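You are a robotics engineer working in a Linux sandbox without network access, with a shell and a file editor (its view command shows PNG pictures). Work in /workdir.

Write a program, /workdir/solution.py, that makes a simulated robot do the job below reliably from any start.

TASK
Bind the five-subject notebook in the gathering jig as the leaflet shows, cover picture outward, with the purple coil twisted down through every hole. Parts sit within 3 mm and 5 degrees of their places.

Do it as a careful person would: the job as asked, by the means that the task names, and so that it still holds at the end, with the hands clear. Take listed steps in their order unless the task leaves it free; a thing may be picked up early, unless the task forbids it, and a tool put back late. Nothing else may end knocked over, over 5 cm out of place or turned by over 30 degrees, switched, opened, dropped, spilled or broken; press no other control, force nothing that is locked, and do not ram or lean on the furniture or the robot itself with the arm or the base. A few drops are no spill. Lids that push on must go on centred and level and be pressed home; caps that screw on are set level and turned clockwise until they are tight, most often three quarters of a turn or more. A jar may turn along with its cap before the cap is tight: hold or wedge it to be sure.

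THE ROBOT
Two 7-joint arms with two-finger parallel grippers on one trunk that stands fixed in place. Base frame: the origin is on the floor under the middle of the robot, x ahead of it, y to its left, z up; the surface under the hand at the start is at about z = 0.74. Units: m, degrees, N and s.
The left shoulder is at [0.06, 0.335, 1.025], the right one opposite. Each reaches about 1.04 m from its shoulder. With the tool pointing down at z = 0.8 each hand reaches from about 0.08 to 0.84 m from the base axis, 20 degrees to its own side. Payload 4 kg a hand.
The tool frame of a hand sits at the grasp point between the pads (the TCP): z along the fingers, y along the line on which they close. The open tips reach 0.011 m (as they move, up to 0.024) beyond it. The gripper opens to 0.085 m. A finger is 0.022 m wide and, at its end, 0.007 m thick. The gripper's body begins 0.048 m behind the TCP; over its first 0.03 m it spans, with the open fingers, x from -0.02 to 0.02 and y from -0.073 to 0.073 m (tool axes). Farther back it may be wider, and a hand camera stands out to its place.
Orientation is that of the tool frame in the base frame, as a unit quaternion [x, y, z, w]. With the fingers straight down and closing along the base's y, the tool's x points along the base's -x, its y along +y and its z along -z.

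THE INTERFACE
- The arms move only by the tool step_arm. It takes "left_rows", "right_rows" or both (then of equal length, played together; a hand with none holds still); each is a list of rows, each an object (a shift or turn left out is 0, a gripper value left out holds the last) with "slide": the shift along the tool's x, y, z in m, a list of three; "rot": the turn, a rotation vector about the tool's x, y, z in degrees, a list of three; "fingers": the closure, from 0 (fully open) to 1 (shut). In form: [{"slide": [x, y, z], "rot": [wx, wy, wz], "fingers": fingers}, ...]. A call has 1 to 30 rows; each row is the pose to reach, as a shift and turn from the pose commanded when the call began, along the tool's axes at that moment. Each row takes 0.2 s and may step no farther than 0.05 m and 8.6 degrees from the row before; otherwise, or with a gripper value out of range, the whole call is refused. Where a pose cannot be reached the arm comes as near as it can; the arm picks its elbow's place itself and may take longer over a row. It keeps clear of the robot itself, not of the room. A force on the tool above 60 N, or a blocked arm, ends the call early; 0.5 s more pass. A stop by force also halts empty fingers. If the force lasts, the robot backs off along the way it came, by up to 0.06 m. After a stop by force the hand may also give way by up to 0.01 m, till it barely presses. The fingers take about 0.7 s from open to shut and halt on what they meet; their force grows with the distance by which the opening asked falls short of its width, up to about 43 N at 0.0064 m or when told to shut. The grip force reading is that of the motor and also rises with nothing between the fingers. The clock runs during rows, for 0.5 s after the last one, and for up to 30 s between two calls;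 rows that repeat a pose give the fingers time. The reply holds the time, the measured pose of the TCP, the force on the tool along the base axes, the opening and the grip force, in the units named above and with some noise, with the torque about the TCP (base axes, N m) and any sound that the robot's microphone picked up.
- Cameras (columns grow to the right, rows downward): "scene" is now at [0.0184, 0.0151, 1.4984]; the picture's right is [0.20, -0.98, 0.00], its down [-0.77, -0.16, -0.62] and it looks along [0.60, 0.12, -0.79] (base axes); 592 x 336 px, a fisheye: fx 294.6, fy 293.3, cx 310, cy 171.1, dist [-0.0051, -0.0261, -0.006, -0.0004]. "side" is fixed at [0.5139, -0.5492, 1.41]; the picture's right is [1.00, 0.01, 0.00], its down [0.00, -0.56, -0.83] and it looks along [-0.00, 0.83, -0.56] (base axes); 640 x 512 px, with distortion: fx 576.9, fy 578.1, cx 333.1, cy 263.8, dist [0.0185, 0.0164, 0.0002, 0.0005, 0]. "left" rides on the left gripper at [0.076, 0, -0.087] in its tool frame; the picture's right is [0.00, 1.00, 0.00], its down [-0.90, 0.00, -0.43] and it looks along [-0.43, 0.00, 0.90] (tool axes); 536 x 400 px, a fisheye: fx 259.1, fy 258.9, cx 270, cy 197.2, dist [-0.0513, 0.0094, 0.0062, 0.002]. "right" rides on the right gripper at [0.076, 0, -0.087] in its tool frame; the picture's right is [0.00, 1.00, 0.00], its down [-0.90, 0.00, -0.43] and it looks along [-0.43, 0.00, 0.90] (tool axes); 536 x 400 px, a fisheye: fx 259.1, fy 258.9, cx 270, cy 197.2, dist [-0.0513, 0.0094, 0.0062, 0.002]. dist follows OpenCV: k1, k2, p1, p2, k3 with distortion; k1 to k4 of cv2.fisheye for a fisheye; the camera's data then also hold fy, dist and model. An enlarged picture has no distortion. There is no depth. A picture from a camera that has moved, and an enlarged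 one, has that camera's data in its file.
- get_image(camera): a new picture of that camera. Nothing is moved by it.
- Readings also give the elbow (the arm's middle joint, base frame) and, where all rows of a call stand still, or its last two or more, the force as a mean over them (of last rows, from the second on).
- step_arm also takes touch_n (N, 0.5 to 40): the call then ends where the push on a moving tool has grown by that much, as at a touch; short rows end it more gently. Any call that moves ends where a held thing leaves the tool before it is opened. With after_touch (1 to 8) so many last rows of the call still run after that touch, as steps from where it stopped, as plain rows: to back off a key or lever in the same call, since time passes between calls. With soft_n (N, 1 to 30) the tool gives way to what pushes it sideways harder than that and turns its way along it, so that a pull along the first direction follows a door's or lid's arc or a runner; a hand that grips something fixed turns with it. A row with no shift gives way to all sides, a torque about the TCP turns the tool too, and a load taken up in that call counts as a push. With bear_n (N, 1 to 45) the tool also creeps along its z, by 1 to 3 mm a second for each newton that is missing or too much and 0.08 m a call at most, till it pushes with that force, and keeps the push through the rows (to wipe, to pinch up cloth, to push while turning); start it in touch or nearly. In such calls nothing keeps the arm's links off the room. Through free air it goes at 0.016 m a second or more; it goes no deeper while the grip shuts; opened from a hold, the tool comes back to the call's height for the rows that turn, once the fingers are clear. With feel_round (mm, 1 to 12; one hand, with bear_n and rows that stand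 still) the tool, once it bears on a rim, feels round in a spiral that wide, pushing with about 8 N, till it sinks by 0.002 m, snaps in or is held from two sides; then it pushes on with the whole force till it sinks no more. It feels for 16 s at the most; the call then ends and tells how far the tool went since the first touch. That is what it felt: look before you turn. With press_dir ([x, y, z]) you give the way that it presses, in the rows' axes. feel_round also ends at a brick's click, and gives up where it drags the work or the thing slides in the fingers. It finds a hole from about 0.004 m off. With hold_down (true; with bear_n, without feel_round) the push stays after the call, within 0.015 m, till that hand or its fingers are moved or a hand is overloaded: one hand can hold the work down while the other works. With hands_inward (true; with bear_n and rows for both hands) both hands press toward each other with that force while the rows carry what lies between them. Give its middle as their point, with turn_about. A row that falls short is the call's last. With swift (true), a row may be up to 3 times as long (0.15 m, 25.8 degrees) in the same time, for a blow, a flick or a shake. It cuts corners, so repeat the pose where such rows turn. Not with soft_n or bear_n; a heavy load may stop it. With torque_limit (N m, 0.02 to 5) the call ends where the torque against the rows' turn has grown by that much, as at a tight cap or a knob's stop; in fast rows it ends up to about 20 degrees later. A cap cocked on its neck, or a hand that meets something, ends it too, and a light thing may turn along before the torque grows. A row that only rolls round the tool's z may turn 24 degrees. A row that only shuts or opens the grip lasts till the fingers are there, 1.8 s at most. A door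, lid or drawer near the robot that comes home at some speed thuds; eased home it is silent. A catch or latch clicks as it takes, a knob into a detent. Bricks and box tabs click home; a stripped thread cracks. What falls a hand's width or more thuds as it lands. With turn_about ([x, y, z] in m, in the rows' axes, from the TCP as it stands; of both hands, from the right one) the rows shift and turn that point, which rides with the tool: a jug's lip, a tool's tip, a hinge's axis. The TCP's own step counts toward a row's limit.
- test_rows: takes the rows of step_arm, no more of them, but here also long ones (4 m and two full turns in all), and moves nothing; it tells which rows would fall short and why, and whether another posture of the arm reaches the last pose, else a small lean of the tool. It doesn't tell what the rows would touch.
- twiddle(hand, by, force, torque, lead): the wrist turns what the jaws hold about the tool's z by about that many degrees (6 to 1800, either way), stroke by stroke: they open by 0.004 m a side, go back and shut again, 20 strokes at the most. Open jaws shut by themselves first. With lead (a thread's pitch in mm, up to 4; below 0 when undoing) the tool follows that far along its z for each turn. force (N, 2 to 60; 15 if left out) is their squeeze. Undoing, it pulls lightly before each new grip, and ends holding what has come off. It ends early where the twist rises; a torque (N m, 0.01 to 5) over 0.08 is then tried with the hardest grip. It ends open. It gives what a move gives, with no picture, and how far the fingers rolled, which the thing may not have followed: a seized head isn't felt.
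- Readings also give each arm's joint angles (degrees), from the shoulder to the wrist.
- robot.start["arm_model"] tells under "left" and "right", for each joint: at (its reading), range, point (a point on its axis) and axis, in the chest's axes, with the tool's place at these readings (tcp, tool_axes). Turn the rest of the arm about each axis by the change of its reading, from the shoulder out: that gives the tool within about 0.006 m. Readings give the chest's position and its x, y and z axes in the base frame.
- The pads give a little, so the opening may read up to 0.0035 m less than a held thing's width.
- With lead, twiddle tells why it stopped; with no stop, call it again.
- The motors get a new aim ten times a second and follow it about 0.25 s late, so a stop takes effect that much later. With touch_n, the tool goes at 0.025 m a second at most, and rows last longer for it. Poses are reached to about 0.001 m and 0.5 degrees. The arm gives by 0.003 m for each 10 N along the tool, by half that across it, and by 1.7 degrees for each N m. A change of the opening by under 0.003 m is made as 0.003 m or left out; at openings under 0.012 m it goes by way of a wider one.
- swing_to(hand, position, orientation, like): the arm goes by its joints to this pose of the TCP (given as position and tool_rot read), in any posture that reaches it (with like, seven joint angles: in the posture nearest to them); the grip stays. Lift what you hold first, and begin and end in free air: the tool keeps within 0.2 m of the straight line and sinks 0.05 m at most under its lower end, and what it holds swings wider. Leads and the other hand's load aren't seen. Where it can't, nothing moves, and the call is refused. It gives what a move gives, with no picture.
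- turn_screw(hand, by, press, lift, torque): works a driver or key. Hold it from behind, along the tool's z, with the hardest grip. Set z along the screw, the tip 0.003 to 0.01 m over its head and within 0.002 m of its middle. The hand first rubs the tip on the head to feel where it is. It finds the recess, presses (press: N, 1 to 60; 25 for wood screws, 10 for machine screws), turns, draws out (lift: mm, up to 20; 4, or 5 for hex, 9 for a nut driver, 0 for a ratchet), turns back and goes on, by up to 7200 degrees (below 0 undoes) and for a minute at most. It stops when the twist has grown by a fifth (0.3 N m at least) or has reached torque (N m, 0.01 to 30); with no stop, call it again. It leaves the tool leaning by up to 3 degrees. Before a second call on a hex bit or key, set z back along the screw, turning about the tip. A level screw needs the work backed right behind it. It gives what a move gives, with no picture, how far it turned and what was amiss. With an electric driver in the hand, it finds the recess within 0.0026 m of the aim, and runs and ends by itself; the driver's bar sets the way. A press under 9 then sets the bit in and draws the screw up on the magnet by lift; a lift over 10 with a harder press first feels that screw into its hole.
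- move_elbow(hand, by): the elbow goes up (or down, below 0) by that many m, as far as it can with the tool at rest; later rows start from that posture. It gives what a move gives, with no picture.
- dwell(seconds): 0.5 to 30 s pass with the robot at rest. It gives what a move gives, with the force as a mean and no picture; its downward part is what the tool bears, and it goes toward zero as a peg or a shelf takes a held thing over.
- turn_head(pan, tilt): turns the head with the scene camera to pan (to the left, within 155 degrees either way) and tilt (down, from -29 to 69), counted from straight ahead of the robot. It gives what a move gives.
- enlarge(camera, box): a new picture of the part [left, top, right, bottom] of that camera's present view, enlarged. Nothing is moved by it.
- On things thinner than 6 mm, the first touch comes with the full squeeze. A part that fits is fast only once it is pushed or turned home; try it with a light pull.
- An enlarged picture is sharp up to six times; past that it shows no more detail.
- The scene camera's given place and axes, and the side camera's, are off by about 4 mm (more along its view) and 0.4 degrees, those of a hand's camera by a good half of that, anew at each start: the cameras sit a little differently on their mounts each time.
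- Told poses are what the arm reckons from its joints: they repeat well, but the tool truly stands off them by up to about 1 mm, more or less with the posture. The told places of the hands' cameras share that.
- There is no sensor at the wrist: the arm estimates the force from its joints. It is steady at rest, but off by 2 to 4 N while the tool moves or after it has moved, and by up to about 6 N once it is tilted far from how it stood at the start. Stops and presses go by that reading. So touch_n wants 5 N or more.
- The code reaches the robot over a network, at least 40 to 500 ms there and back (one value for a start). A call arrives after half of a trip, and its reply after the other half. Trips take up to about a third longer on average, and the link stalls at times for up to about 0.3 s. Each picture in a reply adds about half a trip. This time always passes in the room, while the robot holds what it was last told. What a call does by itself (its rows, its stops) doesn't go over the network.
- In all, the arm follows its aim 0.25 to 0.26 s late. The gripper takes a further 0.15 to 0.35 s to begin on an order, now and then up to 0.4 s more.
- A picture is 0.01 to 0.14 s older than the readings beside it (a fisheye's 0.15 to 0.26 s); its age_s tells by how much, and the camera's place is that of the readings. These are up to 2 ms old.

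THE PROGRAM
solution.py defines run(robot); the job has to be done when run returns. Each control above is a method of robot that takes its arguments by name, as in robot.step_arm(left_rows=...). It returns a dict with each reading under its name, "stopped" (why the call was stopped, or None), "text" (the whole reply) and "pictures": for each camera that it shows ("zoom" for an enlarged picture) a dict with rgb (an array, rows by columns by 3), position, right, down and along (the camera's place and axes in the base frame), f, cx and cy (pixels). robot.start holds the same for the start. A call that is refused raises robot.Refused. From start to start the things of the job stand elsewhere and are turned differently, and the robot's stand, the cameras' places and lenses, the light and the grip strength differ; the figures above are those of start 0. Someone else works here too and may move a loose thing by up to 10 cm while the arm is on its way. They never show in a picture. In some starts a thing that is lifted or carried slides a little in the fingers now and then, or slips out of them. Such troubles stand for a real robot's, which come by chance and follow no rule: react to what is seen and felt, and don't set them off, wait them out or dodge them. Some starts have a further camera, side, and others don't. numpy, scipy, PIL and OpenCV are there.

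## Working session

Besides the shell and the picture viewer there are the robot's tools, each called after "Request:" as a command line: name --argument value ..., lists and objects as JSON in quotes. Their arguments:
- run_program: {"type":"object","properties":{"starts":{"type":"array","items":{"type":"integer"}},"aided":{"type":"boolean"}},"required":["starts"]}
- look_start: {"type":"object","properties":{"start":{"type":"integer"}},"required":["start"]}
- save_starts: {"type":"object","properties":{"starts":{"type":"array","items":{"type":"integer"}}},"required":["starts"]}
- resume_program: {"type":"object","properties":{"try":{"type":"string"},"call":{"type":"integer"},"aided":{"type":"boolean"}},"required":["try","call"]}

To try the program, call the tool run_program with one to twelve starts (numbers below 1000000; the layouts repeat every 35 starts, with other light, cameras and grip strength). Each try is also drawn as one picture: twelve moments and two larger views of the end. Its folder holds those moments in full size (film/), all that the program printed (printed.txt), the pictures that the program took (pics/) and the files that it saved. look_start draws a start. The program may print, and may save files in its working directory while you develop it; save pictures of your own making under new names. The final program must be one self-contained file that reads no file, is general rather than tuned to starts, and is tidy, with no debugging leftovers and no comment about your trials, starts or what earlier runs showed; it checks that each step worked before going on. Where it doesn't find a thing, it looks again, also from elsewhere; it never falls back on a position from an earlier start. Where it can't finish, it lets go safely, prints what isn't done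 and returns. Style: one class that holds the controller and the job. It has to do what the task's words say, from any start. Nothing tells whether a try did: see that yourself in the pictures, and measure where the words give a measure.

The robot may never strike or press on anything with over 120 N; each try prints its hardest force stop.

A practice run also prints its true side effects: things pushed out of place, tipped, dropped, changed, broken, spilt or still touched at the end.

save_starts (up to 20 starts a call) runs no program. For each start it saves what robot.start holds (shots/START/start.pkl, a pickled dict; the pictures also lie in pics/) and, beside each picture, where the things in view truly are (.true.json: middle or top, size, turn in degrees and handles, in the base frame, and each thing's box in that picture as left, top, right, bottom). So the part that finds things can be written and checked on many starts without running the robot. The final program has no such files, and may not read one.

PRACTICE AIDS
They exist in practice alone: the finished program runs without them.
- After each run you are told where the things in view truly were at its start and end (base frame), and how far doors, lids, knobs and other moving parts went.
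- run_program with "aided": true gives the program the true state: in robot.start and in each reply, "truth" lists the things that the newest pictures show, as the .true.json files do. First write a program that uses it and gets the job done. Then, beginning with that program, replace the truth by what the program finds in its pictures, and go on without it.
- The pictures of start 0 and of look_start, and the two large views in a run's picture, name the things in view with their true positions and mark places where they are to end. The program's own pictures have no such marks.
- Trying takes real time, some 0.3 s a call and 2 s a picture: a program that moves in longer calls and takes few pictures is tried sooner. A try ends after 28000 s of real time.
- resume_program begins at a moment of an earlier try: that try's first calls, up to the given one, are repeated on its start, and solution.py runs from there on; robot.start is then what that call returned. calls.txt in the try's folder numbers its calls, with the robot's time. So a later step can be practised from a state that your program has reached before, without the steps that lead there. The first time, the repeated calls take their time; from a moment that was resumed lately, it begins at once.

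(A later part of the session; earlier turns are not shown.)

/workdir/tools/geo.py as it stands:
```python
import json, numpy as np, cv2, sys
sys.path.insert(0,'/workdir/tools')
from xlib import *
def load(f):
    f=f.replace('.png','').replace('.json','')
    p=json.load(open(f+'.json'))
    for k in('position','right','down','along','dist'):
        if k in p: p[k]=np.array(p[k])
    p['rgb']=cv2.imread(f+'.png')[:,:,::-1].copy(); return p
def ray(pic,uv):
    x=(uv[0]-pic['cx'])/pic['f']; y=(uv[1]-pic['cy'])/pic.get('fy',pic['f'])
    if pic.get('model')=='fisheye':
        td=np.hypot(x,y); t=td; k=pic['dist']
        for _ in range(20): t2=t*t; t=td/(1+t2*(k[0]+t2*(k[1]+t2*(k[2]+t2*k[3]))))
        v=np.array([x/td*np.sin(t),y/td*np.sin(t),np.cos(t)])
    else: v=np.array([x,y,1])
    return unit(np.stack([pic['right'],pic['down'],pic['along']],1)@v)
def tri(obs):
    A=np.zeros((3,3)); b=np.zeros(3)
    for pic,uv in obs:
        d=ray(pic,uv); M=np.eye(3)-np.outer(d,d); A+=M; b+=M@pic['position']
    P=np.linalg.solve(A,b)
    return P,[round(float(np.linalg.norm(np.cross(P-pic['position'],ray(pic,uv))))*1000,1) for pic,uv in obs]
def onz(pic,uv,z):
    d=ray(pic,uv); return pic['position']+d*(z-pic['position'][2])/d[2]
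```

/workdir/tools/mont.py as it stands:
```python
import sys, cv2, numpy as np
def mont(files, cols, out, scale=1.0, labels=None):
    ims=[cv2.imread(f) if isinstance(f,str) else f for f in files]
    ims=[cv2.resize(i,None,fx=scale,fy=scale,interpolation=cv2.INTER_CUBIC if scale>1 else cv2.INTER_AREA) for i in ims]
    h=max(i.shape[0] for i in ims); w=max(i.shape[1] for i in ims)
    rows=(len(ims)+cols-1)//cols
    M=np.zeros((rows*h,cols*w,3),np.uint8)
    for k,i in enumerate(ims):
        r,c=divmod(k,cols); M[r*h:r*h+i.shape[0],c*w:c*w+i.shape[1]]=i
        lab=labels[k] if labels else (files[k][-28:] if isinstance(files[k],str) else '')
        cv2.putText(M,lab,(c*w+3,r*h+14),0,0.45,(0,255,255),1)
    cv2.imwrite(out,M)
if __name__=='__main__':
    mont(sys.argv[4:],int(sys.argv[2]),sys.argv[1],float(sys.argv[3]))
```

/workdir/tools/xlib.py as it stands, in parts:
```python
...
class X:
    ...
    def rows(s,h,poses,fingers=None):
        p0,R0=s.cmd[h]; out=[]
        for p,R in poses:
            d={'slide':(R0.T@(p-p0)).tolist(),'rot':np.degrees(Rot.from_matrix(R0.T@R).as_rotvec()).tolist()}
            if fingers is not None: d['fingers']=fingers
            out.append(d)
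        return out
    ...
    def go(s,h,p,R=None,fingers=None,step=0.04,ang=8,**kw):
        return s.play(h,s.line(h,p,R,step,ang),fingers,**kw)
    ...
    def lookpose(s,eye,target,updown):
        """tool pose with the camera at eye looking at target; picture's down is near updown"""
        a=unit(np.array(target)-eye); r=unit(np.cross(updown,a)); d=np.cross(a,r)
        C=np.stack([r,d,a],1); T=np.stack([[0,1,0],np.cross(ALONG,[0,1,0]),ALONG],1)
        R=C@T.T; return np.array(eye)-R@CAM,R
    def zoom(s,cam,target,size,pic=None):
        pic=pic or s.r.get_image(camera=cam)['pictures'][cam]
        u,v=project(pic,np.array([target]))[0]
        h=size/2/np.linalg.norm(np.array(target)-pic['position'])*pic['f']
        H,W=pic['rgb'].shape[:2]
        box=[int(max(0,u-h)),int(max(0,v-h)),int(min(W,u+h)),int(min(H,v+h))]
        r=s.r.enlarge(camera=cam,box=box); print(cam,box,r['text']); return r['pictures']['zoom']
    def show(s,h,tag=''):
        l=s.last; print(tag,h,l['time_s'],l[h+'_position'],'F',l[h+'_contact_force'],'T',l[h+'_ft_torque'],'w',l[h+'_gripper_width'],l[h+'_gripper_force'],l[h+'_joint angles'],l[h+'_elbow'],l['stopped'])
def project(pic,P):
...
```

View /workdir/v/a.png

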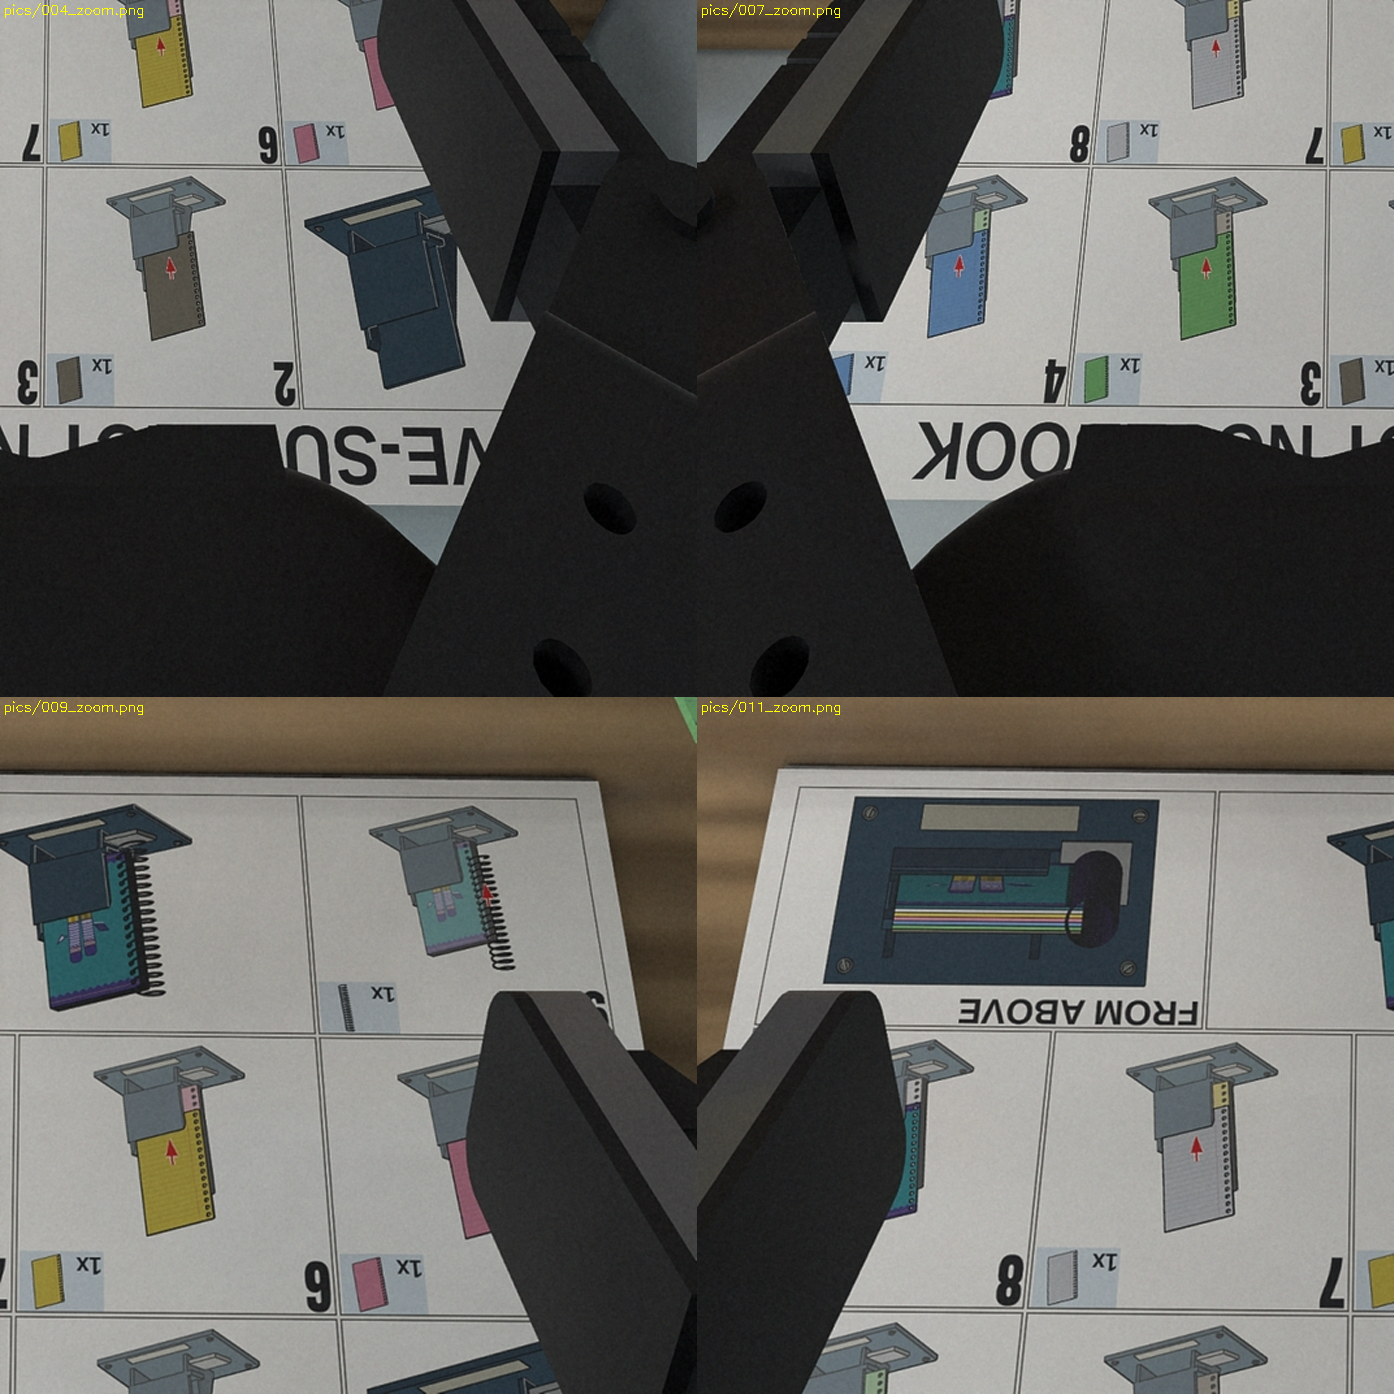

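View /workdir/v/b.png

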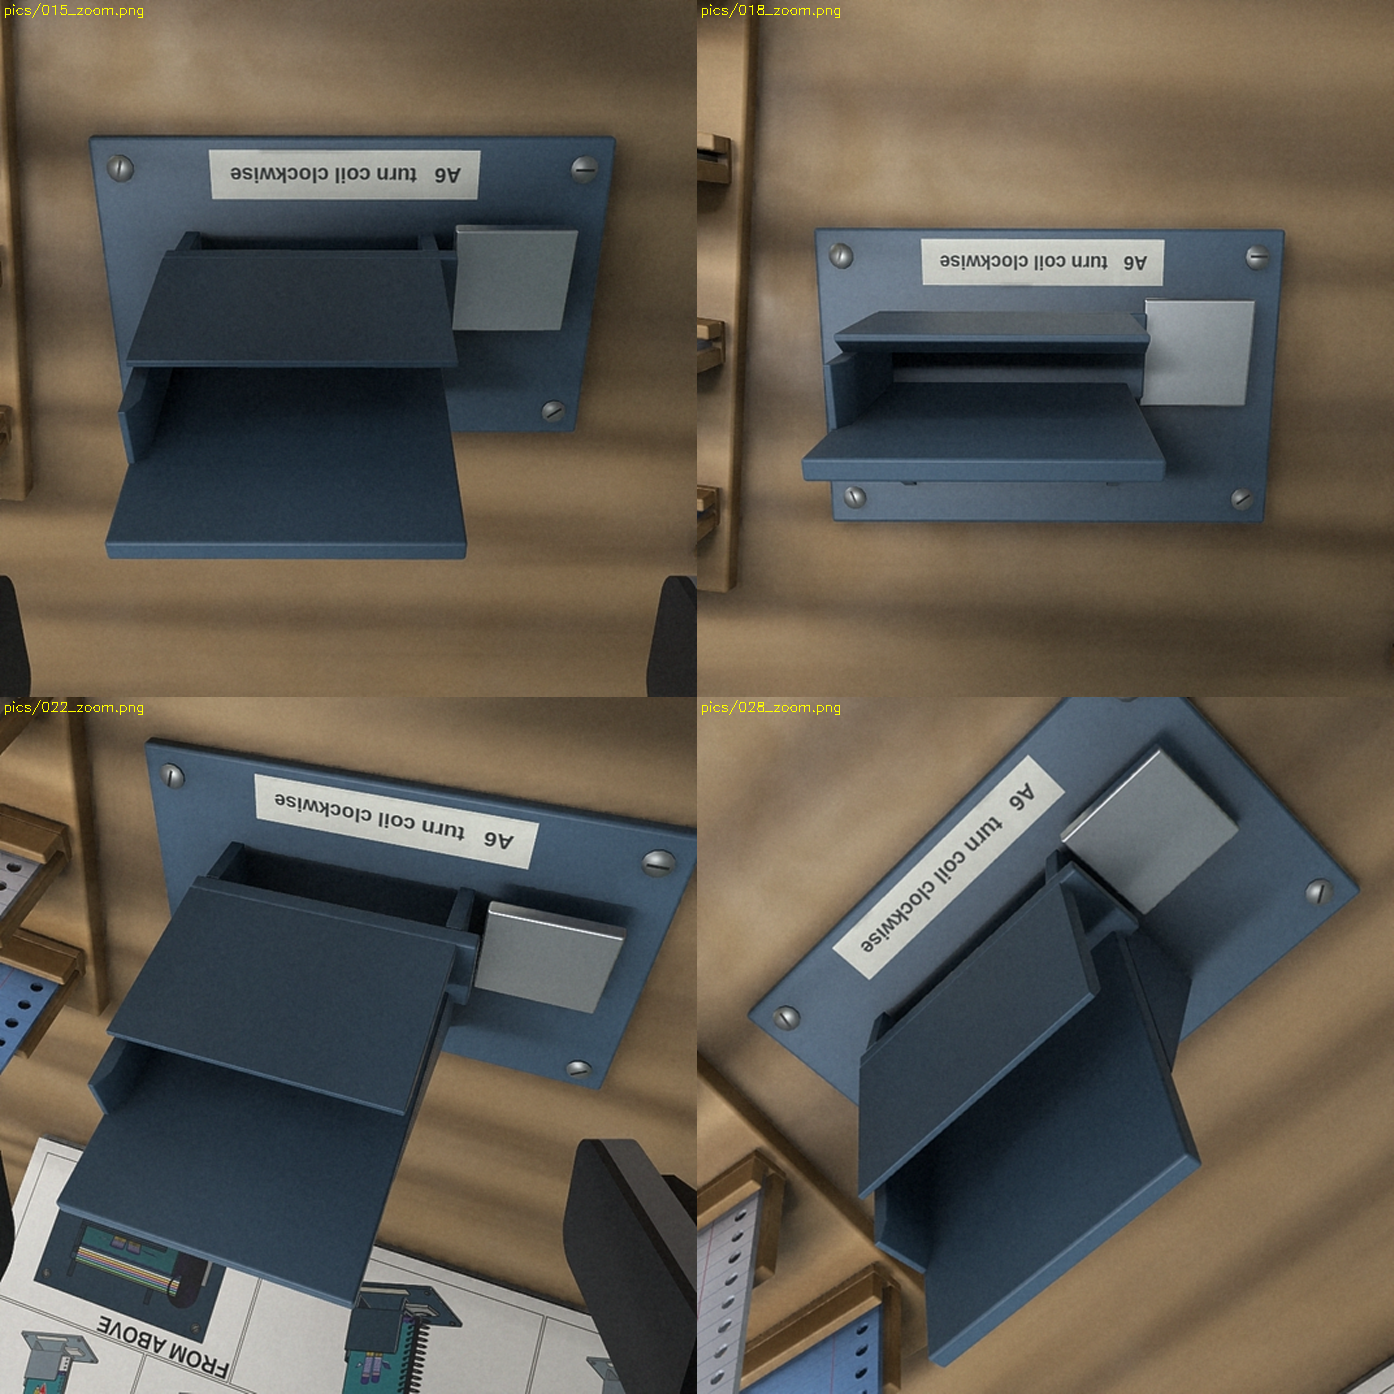

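```bash
cd /workdir/tools; cat > t1.py <<'E'
from geo import *
np.set_printoptions(precision=4,suppress=True)
P={k:load(f'../runs/003_start0/pics/0{k}_zoom') for k in(15,18,22,28)}
off={15:(0,0),18:(697,0),22:(0,697),28:(697,697)}
pts={
'screwFR':{15:(120,168),18:(841,256),22:(173,776),28:(787,1018)},
'screwFL':{15:(585,170),18:(1258,257),22:(659,863)},
'screwBL':{15:(553,411),18:(1242,499),22:(579,1070),28:(1319,891)},
'plateFR':{15:(90,139),18:(815,230),22:(146,743),28:(748,1016)},
'plateFL':{15:(616,140),18:(1284,231)},
'plateBL':{15:(574,431),18:(1263,521),22:(599,1089),28:(1360,888)},
'padFR':{15:(457,230),18:(1145,300),22:(489,910),28:(1062,838)},
'padFL':{15:(578,231),18:(1255,301),22:(626,936),28:(1161,749)},
'padBL':{15:(562,330),18:(1247,405),22:(593,1013),28:(1238,828)},
'padBR':{15:(454,330),18:(1143,405),22:(476,986)},
'backTopFR':{15:(106,542),18:(803,460),22:(57,1203),28:(926,1349)},
'backTopFL':{15:(467,543),18:(1165,461),22:(352,1302),28:(1187,1150)},
'backTopBL':{15:(465,558),18:(1164,480),28:(1200,1162)},
'frontTopR':{15:(127,361),18:(835,335),22:(106,1029),28:(859,1192)},
'frontTopL':{15:(457,362),18:(1150,337),22:(404,1110),28:(1094,992)},
'frontBotR':{15:(163,258),18:(877,313),22:(193,886),28:(860,1062)},
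'frontBotL':{15:(441,259),18:(1131,315),22:(454,948),28:(1057,889)},
'fenceTopF':{15:(119,412),18:(826,362),22:(88,1083),28:(877,1240)},
'fenceTopB':{15:(122,462),18:(829,428),22:(105,1114),28:(925,1272)},
'labelFR':{15:(209,150),18:(921,239),22:(254,773),28:(833,948)},
'labelFL':{15:(481,151),18:(1164,240),22:(539,823),28:(1028,755)},
'labelBL':{15:(477,199),18:(1162,286),22:(529,869),28:(1065,792)},
'labelBR':{15:(212,199),18:(923,285),22:(256,819),28:(869,979)},
}
for n,o in pts.items():
    print(n,*tri([(P[k],((np.array(uv)-off[k]+.5)/1.3-.5)) for k,uv in o.items()]))
E
python3 t1.py; cat ../runs/003_start0/pics/015_zoom.json
```

```text
screwFR [0.5603 0.0633 0.7456] [0.4, 0.9, 0.6, 1.7]
screwFL [0.5599 0.219  0.7474] [0.4, 0.2, 0.3]
screwBL [0.6511 0.2197 0.7458] [0.4, 0.7, 1.0, 1.6]
plateFR [0.551  0.0538 0.744 ] [0.2, 0.9, 0.6, 1.6]
plateFL [0.5506 0.2282 0.7472] [0.2, 0.2]
plateBL [0.6605 0.2294 0.744 ] [0.5, 0.9, 1.2, 1.8]
padFR [0.5769 0.1763 0.7608] [0.4, 0.9, 1.1, 1.9]
padFL [0.5773 0.2162 0.7604] [0.1, 1.0, 0.7, 1.4]
padBL [0.6137 0.2163 0.7556] [0.4, 0.4, 1.2, 1.2]
padBR [0.6134 0.1768 0.7566] [0.8, 0.1, 0.8]
backTopFR [0.6238 0.0809 0.8727] [0.8, 0.9, 1.1, 2.6]
backTopFL [0.6243 0.1692 0.8728] [0.3, 0.5, 1.3, 1.8]
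backTopBL [0.6296 0.1695 0.871 ] [0.8, 0.9, 0.9]
frontTopR [0.5931 0.0805 0.8322] [0.5, 0.8, 1.1, 2.1]
frontTopL [0.5938 0.1695 0.8319] [0.4, 1.0, 1.1, 2.0]
frontBotR [0.5825 0.081  0.7725] [1.1, 0.8, 0.9, 2.3]
frontBotL [0.5827 0.1692 0.776 ] [0.5, 0.1, 0.8, 0.8]
fenceTopF [0.6011 0.081  0.8467] [0.9, 1.0, 1.0, 2.3]
fenceTopB [0.6187 0.08   0.8434] [1.7, 1.1, 0.8, 2.5]
labelFR [0.5543 0.0935 0.7454] [0.2, 0.9, 0.9, 1.9]
labelFL [0.5544 0.1843 0.7454] [0.2, 0.9, 0.9, 1.5]
labelBL [0.5704 0.1843 0.7452] [0.3, 0.9, 0.7, 1.4]
labelBR [0.5703 0.0936 0.746 ] [0.4, 0.7, 1.0, 1.9]
{"position": [0.5003, 0.1394, 1.0509], "right": [-0.0018, 1.0, 0.001], "down": [0.8738, 0.001, 0.4862], "along": [0.4862, 0.0018, -0.8738], "f": 674.8, "cx": 267.8, "cy": 348.6, "age_s": 0.207}
```

```bash
cd /workdir/tools; cat >> t1.py <<'E'
from scipy.optimize import least_squares
def adj(pic,e):
    q=dict(pic); C=np.stack([pic['right'],pic['down'],pic['along']],1)
    q['position']=pic['position']+C@e[:3]; C=C@Rot.from_rotvec(e[3:]).as_matrix()
    q['right'],q['down'],q['along']=C.T; return q
def res(e):
    Q={k:adj(P[k],e) for k in P}; out=[]
    for n,o in pts.items():
        obs=[(Q[k],((np.array(uv)-off[k]+.5)/1.3-.5)) for k,uv in o.items()]
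        X_,_=tri(obs)
        for pic,uv in obs: out+=list(project(pic,X_)-uv)
    return np.r_[out,e[:3]/0.003,e[3:]/0.005]
s=least_squares(res,np.zeros(6),loss='soft_l1',x_scale=1e-3); print(s.x*1000,np.std(s.fun))
Q={k:adj(P[k],s.x) for k in P}
for n,o in pts.items():
    print(n,*tri([(Q[k],((np.array(uv)-off[k]+.5)/1.3-.5)) for k,uv in o.items()]))
E
python3 t1.py | tail -24
```

```text
[ 2.4823  2.4994  2.8571 -0.509  -3.1182  0.5093] 0.8709382285074865
screwFR [0.5634 0.0651 0.747 ] [0.1, 0.1, 0.2, 0.3]
screwFL [0.5636 0.2203 0.7472] [0.4, 0.3, 0.2]
screwBL [0.6533 0.2199 0.7478] [0.1, 0.1, 0.1, 0.1]
plateFR [0.5542 0.0557 0.7453] [0.3, 0.1, 0.2, 0.3]
plateFL [0.5544 0.2294 0.7467] [0.3, 0.3]
plateBL [0.6626 0.2295 0.746 ] [0.3, 0.2, 0.1, 0.3]
padFR [0.58   0.1771 0.7623] [0.1, 0.3, 0.2, 0.3]
padFL [0.5804 0.2166 0.7619] [0.4, 0.3, 0.5, 0.7]
padBL [0.6164 0.2166 0.7573] [0.5, 0.5, 0.5, 0.6]
padBR [0.6167 0.1782 0.7566] [0.8, 0.2, 0.6]
backTopFR [0.6263 0.0828 0.8733] [0.5, 0.7, 0.5, 1.5]
backTopFL [0.6269 0.1703 0.8734] [0.3, 0.1, 0.4, 0.2]
backTopBL [0.6315 0.1703 0.8732] [0.1, 0.1, 0.1]
frontTopR [0.596  0.0823 0.8329] [0.4, 0.0, 0.5, 0.4]
frontTopL [0.5967 0.1705 0.8327] [0.1, 0.4, 0.4, 0.6]
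frontBotR [0.5855 0.0826 0.7737] [0.7, 0.0, 0.3, 0.8]
frontBotL [0.5857 0.1701 0.7774] [0.9, 0.6, 0.5, 1.2]
fenceTopF [0.6039 0.0829 0.8473] [0.5, 0.4, 0.4, 0.5]
fenceTopB [0.6214 0.0818 0.8442] [1.3, 0.5, 0.7, 0.8]
labelFR [0.5575 0.095  0.7468] [0.2, 0.2, 0.3, 0.3]
labelFL [0.5577 0.185  0.7471] [0.4, 0.2, 0.2, 0.3]
labelBL [0.5736 0.185  0.7469] [0.2, 0.3, 0.4, 0.3]
labelBR [0.5734 0.0952 0.7475] [0.0, 0.1, 0.1, 0.1]
```

```bash
cd /workdir; cat tools/xlib.py > solution.py; cat >> solution.py <<'E'
def Rz(a): return Rot.from_euler('z',a,degrees=True).as_matrix()
D0=np.diag([-1.,1,-1])
def run(robot):
    x=X(robot)
    J=np.array([0.61,0.14,0.80])
    def view(h,eye,t,dn,zs):
        p,R=x.lookpose(np.array(eye,float),np.array(t,float),np.array(dn,float))
        x.go(h,p,R); x.show(h,str(np.round(Rot.from_matrix(R).as_quat(),4).tolist()))
        for tt,size in zs: x.zoom(h,tt,size,x.last['pictures'].get(h))
    print(robot.test_rows(left_rows=x.rows('left',[(np.array([0.6,0.3,1.0]),Rz(90)@D0),(np.array([0.8,0.3,1.1]),Rz(90)@D0)])))
    x.go('right',[0.42,-0.25,1.1],Rz(90)@D0); x.show('right')
    x.go('left',[0.45,0.25,1.08],Rz(90)@D0); x.show('left')
    C=np.array([0.509,0.369,0.837])
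    view('left',[0.50,0.12,1.05],C+[0,0,0.0],[0,1,0],[(C,0.19),(C+[0,0,0.06],0.07),(C+[0,0,-0.06],0.07)])
    view('left',[0.50,0.22,1.08],C+[0,0,0.0],[0,1,0],[(C,0.19),(C+[0,0,0.07],0.07),(C+[0.08,0,-0.03],0.15)])
    view('left',[0.60,0.02,1.05],J,[0,1,0],[(J,0.19)])
    view('left',[0.60,0.12,1.10],J,[0,1,0],[(J,0.19)])
    x.go('left',[0.40,0.3,1.1],Rz(90)@D0); x.show('left')
    Y=np.array([0.477,-0.02,0.829])
    view('right',[0.46,-0.22,1.02],Y,[0,1,0],[(Y,0.22),(Y+[0,0,-0.06],0.1)])
    view('right',[0.30,-0.12,0.98],Y,[1,0.5,0.5],[(Y,0.22),(Y+[0,0.04,0.04],0.08)])
    view('right',[0.40,0.05,1.1],J,[1,0.5,0.5],[(J,0.19)])
    view('right',[0.58,-0.05,1.05],J,[0,1,0.5],[(J,0.19)])
E
```

```text
(no output)
```

Request:
run_program --starts '[0]'

```text
start 0: the program ran to its end; ended at 47 s after 40 calls; force stops 0; side effects: none; picture: runs/004_start0/film.png
truly, at the start (base frame, m): back board middle [0.539, -0.028, 0.829], turned -98.0 degrees; punched section middle [0.708, 0.351, 0.829], turned -95.0 degrees; punched section middle [0.662, -0.044, 0.829], turned -98.0 degrees; punched section middle [0.585, 0.362, 0.829], turned -95.0 degrees; punched section middle [0.477, -0.02, 0.829], turned -98.0 degrees; punched section middle [0.6, -0.036, 0.829], turned -98.0 degrees; front cover middle [0.647, 0.356, 0.829], turned -95.0 degrees; short binding coil middle [0.509, 0.369, 0.837], turned -95.0 degrees; collating rack middle [0.56, -0.031, 0.77], turned -98.0 degrees; sample board middle [0.513, -0.228, 0.755], turned -90.0 degrees; sample board middle [0.513, -0.31, 0.755], turned -90.0 degrees; sample board middle [0.669, -0.228, 0.755], turned -91.0 degrees; drying rack middle [0.591, -0.31, 0.747], turned -90.0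 degrees; sample board middle [0.513, -0.392, 0.755], turned -91.0 degrees; sample board middle [0.669, -0.31, 0.755], turned -89.0 degrees; collating rack middle [0.606, 0.36, 0.78], turned -95.0 degrees
truly, at the end (base frame, m): back board middle [0.539, -0.028, 0.829], turned -98.0 degrees; punched section middle [0.708, 0.351, 0.829], turned -95.0 degrees; punched section middle [0.662, -0.044, 0.829], turned -98.0 degrees; punched section middle [0.585, 0.362, 0.829], turned -95.0 degrees; punched section middle [0.477, -0.02, 0.829], turned -98.0 degrees; punched section middle [0.6, -0.036, 0.829], turned -98.0 degrees; front cover middle [0.647, 0.356, 0.829], turned -95.0 degrees; short binding coil middle [0.509, 0.369, 0.837], turned -95.0 degrees; collating rack middle [0.56, -0.031, 0.77], turned -98.0 degrees; sample board middle [0.513, -0.228, 0.755], turned -90.0 degrees; sample board middle [0.669, -0.228, 0.755], turned -91.0 degrees; collating rack middle [0.606, 0.36, 0.78], turned -95.0 degrees; leaflet middle [0.925, 0.146, 0.873], turned -91.0 degrees; sample board middle [0.513, -0.31, 0.755], turned -90.0 degrees; drying rack middle [0.591, -0.31, 0.747], turned -90.0 degrees; sample board middle [0.669, -0.31, 0.755], turned -89.0 degrees
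 its own
left [147, 122, 267, 242] 3.91 times; it has an f, cx and cy of its own
[0.707, -0.707, 0.0136, -0.0146] left 21.6 [0.6033, 0.0955, 0.9635] F [-0.2, -0.5, -1.6] T [-0.12, -0.05, -0.2] w 0.0852 0.0 [16.3, 42.2, -16.2, 61.4, 12.5, 76.3, 58.8] [0.331, 0.256, 1.338] None
left [181, 108, 358, 285] 2.75 times; it has an f, cx and cy of its own
[-0.6921, 0.6966, -0.1448, -0.1217] left 24.8 [0.6036, 0.1586, 0.9909] F [-0.4, -2.3, -0.7] T [0.14, -0.07, -0.01] w 0.0852 0.1 [-8.9, 37.2, -27.6, 72.4, -4.8, 66.9, 79.2] [0.3079, 0.375, 1.362] None
left [187, 115, 351, 278] 3.01 times; it has an f, cx and cy of its own
 left 28.7 [0.3996, 0.3004, 1.0999] F [1.2, -0.1, -1.8] T [-0.06, 0.09, -0.07] w 0.0852 0.0 [-17.7, 4.9, -24.5, 91.9, 1.8, 83.5, 83.2] [0.0901, 0.3461, 1.4442] None
!! right None 0.0221 3.8 time_s: 30.8 | left_position: [0.4001, 0.3003, 1.1001] | left_tool_rot: [-0.706, 0.708, 0.001, 0.001] | left_contact_force: [0.4, -0.9, -1.7] | left_ft_torque: [0.01, -0.07, 0.03] | left_gripper_width: 0.0852 | l
[0.7006, -0.6893, -0.0958, -0.1576] right 30.8 [0.4577, -0.1321, 0.9812] F [0.1, 0.1, 0.5] T [0.07, -0.09, -0.05] w 0.0852 0.0 [-13.4, 87.3, -137.2, 102.9, 80.6, 117.5, 175.2] [0.465, -0.4431, 1.049] None
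right [171, 109, 361, 299] 2.50 times; it has an f, cx and cy of its own
right [233, 134, 308, 210] 6.85 times; it has an f, cx and cy of its own
[-0.227, 0.9436, 0.0775, 0.2284] right 36.3 [0.3948, -0.069, 0.9393] F [-0.5, 0.9, 0.4] T [-0.15, 0.05, 0.02] w 0.0852 0.0 [-15.4, 55.3, -102.1, 126.2, 83.6, 74.7, 89.3] [0.3863, -0.4332, 1.2701] None
right [158, 83, 383, 309] 2.01 times; it has an f, cx and cy of its own
right [267, 199, 350, 281] 5.96 times; it has an f, cx and cy of its own
[-0.223, 0.9693, 0.0065, 0.1031] right 41.5 [0.4842, 0.0879, 1.0299] F [0.3, 0.8, 0.3] T [-0.01, -0.12, 0.1] w 0.0852 0.0 [17.9, 57.2, -88.5, 63.5, 70.6, 98.3, 123.7] [0.3969, -0.234, 1.258] None
right [205, 131, 336, 262] 3.88 times; it has an f, cx and cy of its own
!! right None 0.0352 17.2 time_s: 45.5 | left_position: [0.4, 0.3, 1.1002] | left_tool_rot: [-0.706, 0.708, 0.001, 0.001] | left_contact_force: [0.0, -0.4, -0.5] | left_ft_torque: [-0.04, -0.05, 0.08] | left_gripper_width: 0.0852 | left_g
[-0.6905, 0.7148, 0.0396, 0.1037] right 45.5 [0.5603, 0.0547, 0.9943] F [0.0, 0.8, 0.5] T [-0.15, 0.05, 0.04] w 0.0852 0.1 [10.6, 73.5, -111.8, 62.2, 90.2, 105.0, 175.6] [0.458, -0.27, 1.1499] None
right [191, 112, 343, 264] 3.26 times; it has an f, cx and cy of its own
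```

```bash
cd /workdir/runs/004_start0; cut -c1-700 printed.txt | grep -v 'times;' ; z=$(ls pics/*zoom.png); echo $z; python3 ../../tools/mont.py ../../v/a.png 3 1 $(echo $z | cut -d' ' -f1-6);  python3 ../../tools/mont.py ../../v/b.png 4 0.9 $(echo $z | cut -d' ' -f7-14)
```

```text
{'stopped': None, 'text': 'left hand would fall short: row 2 (row 2: the arm is stretched; short by 0.101 m and 0.0 degrees; no clear posture reaches the last pose from here; it does with the tool turned by [0.0, -30.0, 0.0] degrees about the base axes)', 'left hand would fall short': 'row 2 (row 2: the arm is stretched; short by 0.101 m and 0.0 degrees; no clear posture reaches the last pose from here; it does with the tool turned by [0.0, -30.0, 0.0] degrees about the base axes)', 'pictures': {}}
!! right None 0.0291 15.3 time_s: 3.8 | left_position: [0.4129, 0.203, 1.0979] | left_tool_rot: [0.0, 1.0, 0.0, 0.0] | left_contact_force: [0.0, 0.3, -0.5] | left_ft_torque: [-0.08, 0.03, -0.05] | left_gripper_width: 0.0852 | left_gripper
 right 3.8 [0.4231, -0.2228, 1.0901] F [0.5, 0.8, 0.9] T [-0.26, 0.0, -0.05] w 0.0852 0.0 [-25.5, 58.5, -121.0, 87.4, 55.9, 117.3, 175.4] [0.3749, -0.497, 1.2489] None
 left 7.2 [0.4502, 0.2501, 1.0802] F [0.3, -0.9, -1.0] T [0.0, -0.06, -0.02] w 0.0852 0.1 [-0.1, 12.8, -14.7, 86.1, 3.3, 81.7, 75.2] [0.1519, 0.3359, 1.4351] None
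[0.6947, -0.6886, -0.1317, -0.1609] left 9.0 [0.5027, 0.2241, 1.0016] F [0.5, 0.0, -0.7] T [-0.13, 0.01, 0.1] w 0.0852 0.1 [20.1, 28.3, -12.5, 83.1, 27.5, 81.4, 50.5] [0.248, 0.267, 1.3959] None
[0.7067, -0.7054, -0.0237, -0.0498] left 15.1 [0.5034, 0.3048, 1.0021] F [-0.2, -0.4, -0.7] T [-0.04, -0.18, -0.05] w 0.0852 0.1 [-3.0, 20.5, -14.8, 90.7, 12.5, 68.8, 74.7] [0.205, 0.343, 1.419] None
[0.707, -0.707, 0.0136, -0.0146] left 21.6 [0.6033, 0.0955, 0.9635] F [-0.2, -0.5, -1.6] T [-0.12, -0.05, -0.2] w 0.0852 0.0 [16.3, 42.2, -16.2, 61.4, 12.5, 76.3, 58.8] [0.331, 0.256, 1.338] None
[-0.6921, 0.6966, -0.1448, -0.1217] left 24.8 [0.6036, 0.1586, 0.9909] F [-0.4, -2.3, -0.7] T [0.14, -0.07, -0.01] w 0.0852 0.1 [-8.9, 37.2, -27.6, 72.4, -4.8, 66.9, 79.2] [0.3079, 0.375, 1.362] None
 left 28.7 [0.3996, 0.3004, 1.0999] F [1.2, -0.1, -1.8] T [-0.06, 0.09, -0.07] w 0.0852 0.0 [-17.7, 4.9, -24.5, 91.9, 1.8, 83.5, 83.2] [0.0901, 0.3461, 1.4442] None
!! right None 0.0221 3.8 time_s: 30.8 | left_position: [0.4001, 0.3003, 1.1001] | left_tool_rot: [-0.706, 0.708, 0.001, 0.001] | left_contact_force: [0.4, -0.9, -1.7] | left_ft_torque: [0.01, -0.07, 0.03] | left_gripper_width: 0.0852 | l
[0.7006, -0.6893, -0.0958, -0.1576] right 30.8 [0.4577, -0.1321, 0.9812] F [0.1, 0.1, 0.5] T [0.07, -0.09, -0.05] w 0.0852 0.0 [-13.4, 87.3, -137.2, 102.9, 80.6, 117.5, 175.2] [0.465, -0.4431, 1.049] None
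[-0.227, 0.9436, 0.0775, 0.2284] right 36.3 [0.3948, -0.069, 0.9393] F [-0.5, 0.9, 0.4] T [-0.15, 0.05, 0.02] w 0.0852 0.0 [-15.4, 55.3, -102.1, 126.2, 83.6, 74.7, 89.3] [0.3863, -0.4332, 1.2701] None
[-0.223, 0.9693, 0.0065, 0.1031] right 41.5 [0.4842, 0.0879, 1.0299] F [0.3, 0.8, 0.3] T [-0.01, -0.12, 0.1] w 0.0852 0.0 [17.9, 57.2, -88.5, 63.5, 70.6, 98.3, 123.7] [0.3969, -0.234, 1.258] None
!! right None 0.0352 17.2 time_s: 45.5 | left_position: [0.4, 0.3, 1.1002] | left_tool_rot: [-0.706, 0.708, 0.001, 0.001] | left_contact_force: [0.0, -0.4, -0.5] | left_ft_torque: [-0.04, -0.05, 0.08] | left_gripper_width: 0.0852 | left_g
[-0.6905, 0.7148, 0.0396, 0.1037] right 45.5 [0.5603, 0.0547, 0.9943] F [0.0, 0.8, 0.5] T [-0.15, 0.05, 0.04] w 0.0852 0.1 [10.6, 73.5, -111.8, 62.2, 90.2, 105.0, 175.6] [0.458, -0.27, 1.1499] None
pics/007_zoom.png pics/009_zoom.png pics/012_zoom.png pics/015_zoom.png pics/017_zoom.png pics/020_zoom.png pics/023_zoom.png pics/027_zoom.png pics/032_zoom.png pics/034_zoom.png pics/038_zoom.png pics/040_zoom.png pics/044_zoom.png pics/047_zoom.png
```

View /workdir/v/a.png

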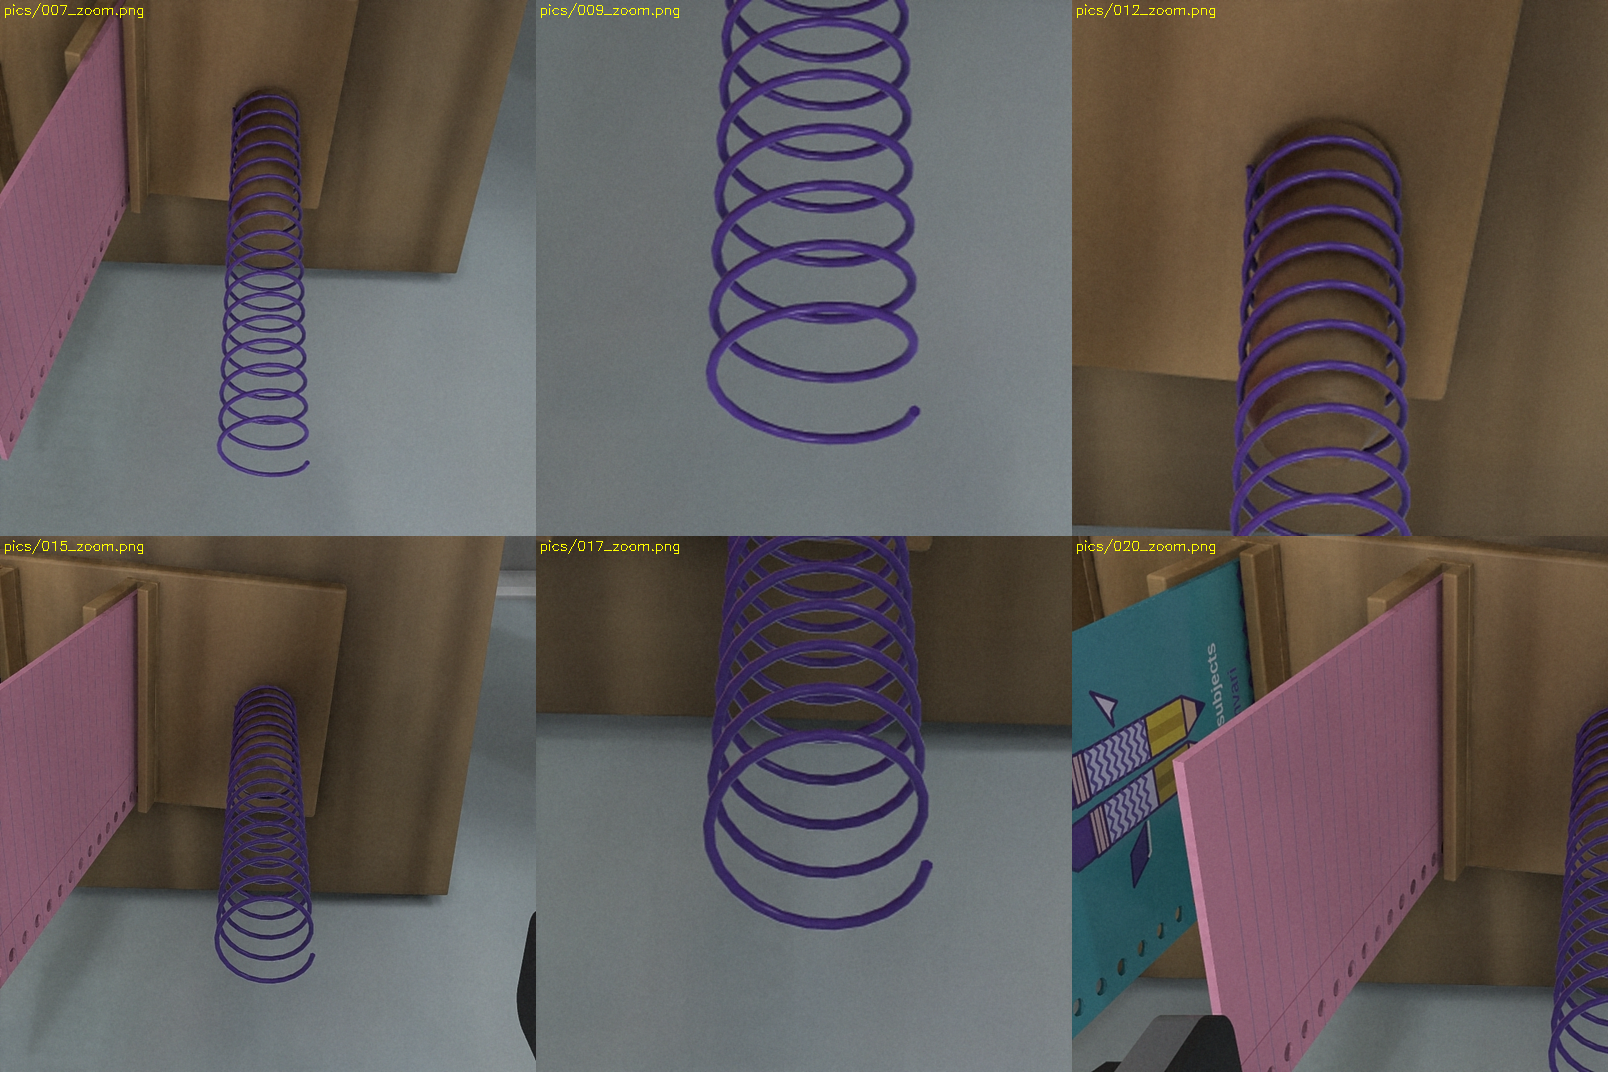

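View /workdir/v/b.png

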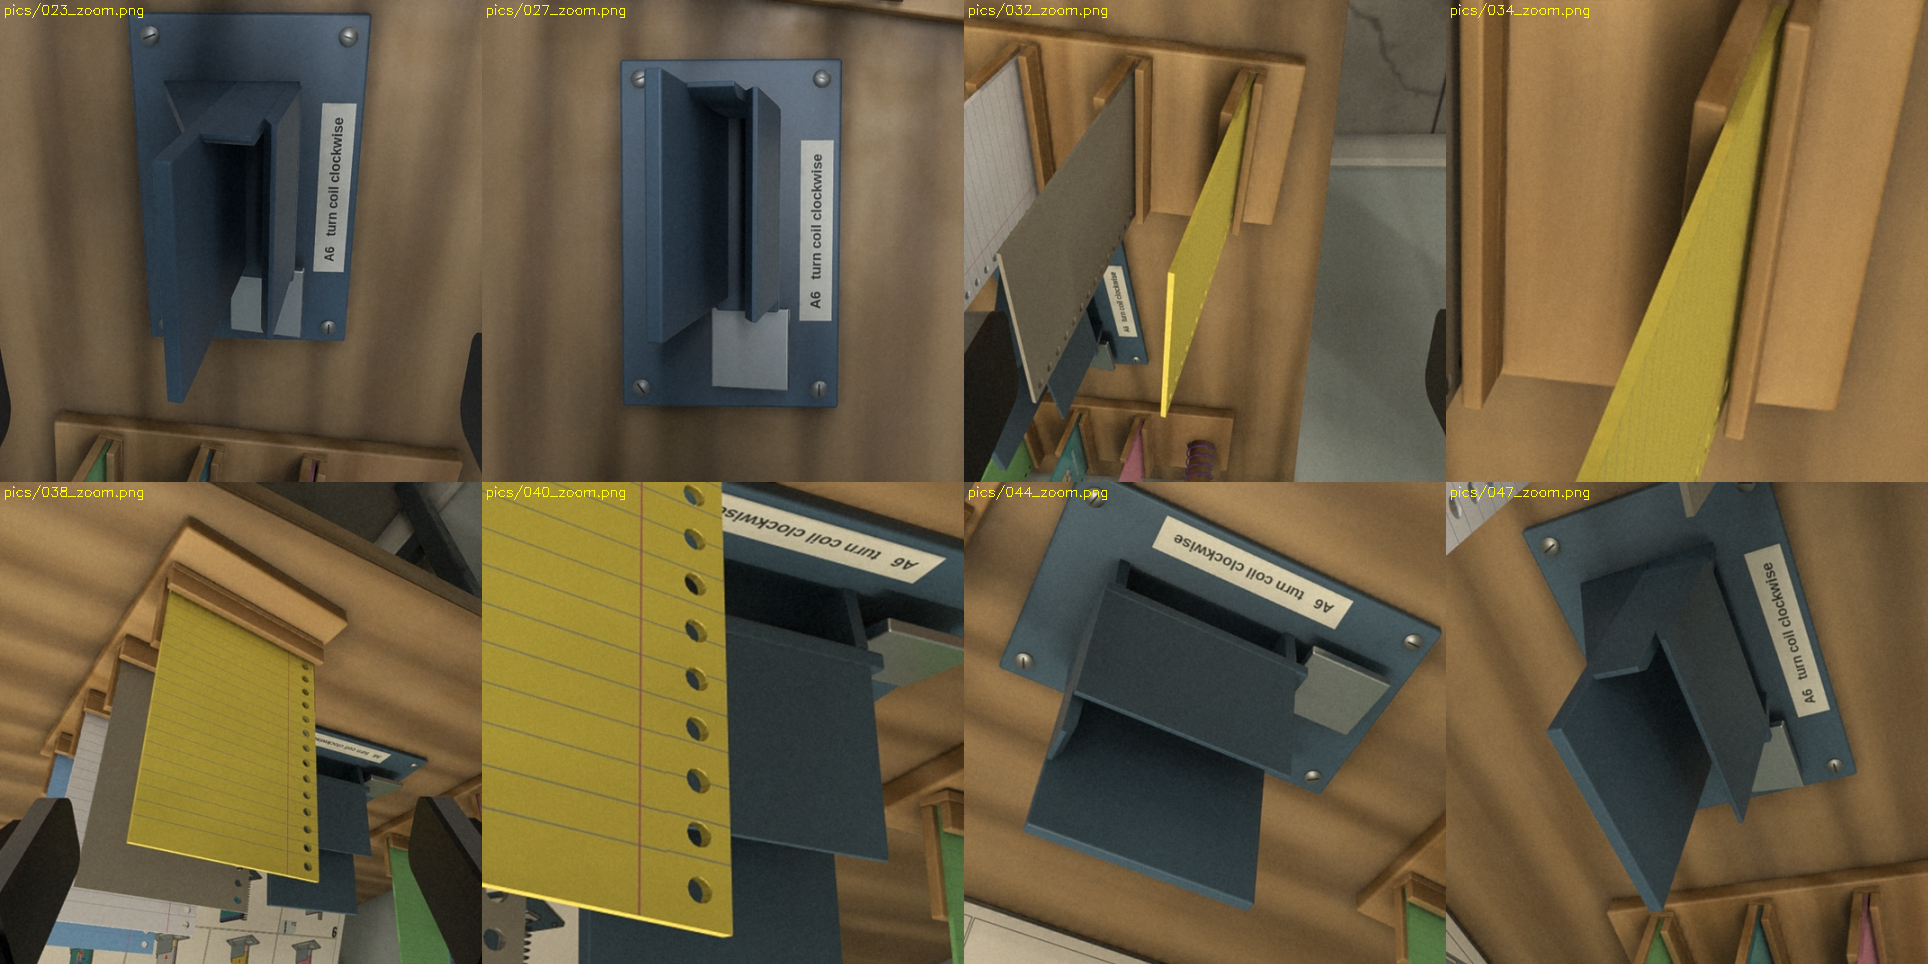

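```bash
cd /workdir/tools; sed -n 25,32p ../runs/003_start0/printed.txt | cut -c1-200; cat > kin.py <<'E'
import numpy as np, pickle
from scipy.spatial.transform import Rotation as Rot
def rodr(a,t):
    K=np.array([[0,-a[2],a[1]],[a[2],0,-a[0]],[-a[1],a[0],0]]); return np.eye(3)+np.sin(t)*K+(1-np.cos(t))*K@K
class Kin:
    def __init__(s,start,h):
        m=start['arm_model'][h]; c=np.array(start['chest position'])
        s.q0=np.radians(m['at']); s.pt=np.array(m['point'])+c; s.ax=np.array(m['axis']); s.ax/=np.linalg.norm(s.ax,axis=1)[:,None]
        s.tcp=np.array(m['tcp'])+c; s.R0=np.array(m['tool_axes']).T; s.lim=np.radians(m['range'])
    def fk(s,q):
        R=np.eye(3); t=np.zeros(3); P=[];A=[]
        for i in range(7):
            P.append(R@s.pt[i]+t); A.append(R@s.ax[i])
            Ri=rodr(s.ax[i],q[i]-s.q0[i]); t=R@(s.pt[i]-Ri@s.pt[i])+t; R=R@Ri
        return R@s.tcp+t,R@s.R0,np.array(P),np.array(A)
    def step(s,q,p,R,it=20,w=None,lam=1e-4):
        q=q.copy()
        for _ in range(it):
            pp,RR,P,A=s.fk(q); e=np.r_[p-pp,Rot.from_matrix(R@RR.T).as_rotvec()]
            J=np.r_[np.cross(A,pp-P).T,A.T]
            W=np.ones(7) if w is None else w
            q+=W*(J.T@np.linalg.solve((J*W)@J.T+lam*np.eye(6),e))
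            if np.abs(e).max()<1e-5: break
        return q
E
cat > t2.py <<'E'
from kin import *
np.set_printoptions(precision=1,suppress=True)
st=pickle.load(open('../shots/0/start.pkl','rb')); k=Kin(st,'left')
log=[[-4.4,10.4,-29.3,86.8,5.1,84.1,154.9],[-0.1,12.8,-14.7,86.1,3.3,81.7,75.2],[20.1,28.3,-12.5,83.1,27.5,81.4,50.5],[-3.0,20.5,-14.8,90.7,12.5,68.8,74.7],[16.3,42.2,-16.2,61.4,12.5,76.3,58.8],[-8.9,37.2,-27.6,72.4,-4.8,66.9,79.2],[-17.7,4.9,-24.5,91.9,1.8,83.5,83.2]]
for a,b in zip(log,log[1:]):
    q=np.radians(a); p0,R0,_,_=k.fk(q); p1,R1,P,_=k.fk(np.radians(b)); rv=Rot.from_matrix(R0.T@R1).as_rotvec()
    for t in np.linspace(0,1,20): q=k.step(q,p0+(p1-p0)*t,R0@Rot.from_rotvec(rv*t).as_matrix())
    print(np.degrees(q),b,np.round(p1*1000,1),np.round(P[3]*1000))
E
python3 t2.py
```

```text
chest position: [-0.0, -0.0001, 1.0248]
chest axes: [[1.0, -0.0001, 0.0001], [0.0001, 1.0, 0.0], [-0.0001, 0.0, 1.0]]
head pan, tilt: [11.5, 51.9]
[]
pose [0.5814689  0.14       0.96809873]
 left 11.8 [0.5814, 0.14, 0.9677] F [0.0, -1.2, -1.2] T [0.11, 0.07, -0.02] w 0.0852 0.1 [6.2, 37.1, -26.7, 72.6, 18.5, 71.0, 146.6] [0.311, 0.309, 1.3619] None
left [180, 82, 360, 262] 2.60 times; it has an f, cx and cy of its own
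pose [0.68692823 0.14       0.97680863]
[ -0.1  12.8 -14.7  86.1   3.3  81.7  75.2] [-0.1, 12.8, -14.7, 86.1, 3.3, 81.7, 75.2] [ 449.9  250.6 1080. ] [ 152.  336. 1435.]
[ 20.3  28.3 -12.2  83.1  27.4  81.3  50.6] [20.1, 28.3, -12.5, 83.1, 27.5, 81.4, 50.5] [ 503.   223.7 1002.1] [ 248.  267. 1396.]
[ -2.9  20.5 -14.6  90.7  12.4  68.8  74.8] [-3.0, 20.5, -14.8, 90.7, 12.5, 68.8, 74.7] [ 503.6  304.6 1002.6] [ 206.  343. 1419.]
[ 16.4  42.2 -16.   61.4  12.4  76.3  58.9] [16.3, 42.2, -16.2, 61.4, 12.5, 76.3, 58.8] [603.1  95.7 963. ] [ 332.  256. 1338.]
[ -8.8  37.2 -27.5  72.4  -4.9  66.9  79.3] [-8.9, 37.2, -27.6, 72.4, -4.8, 66.9, 79.2] [603.8 158.9 991.3] [ 308.  375. 1362.]
[-18.    4.9 -24.9  91.9   1.8  83.5  83.2] [-17.7, 4.9, -24.5, 91.9, 1.8, 83.5, 83.2] [ 400.   299.9 1100.2] [  90.  346. 1444.]
```

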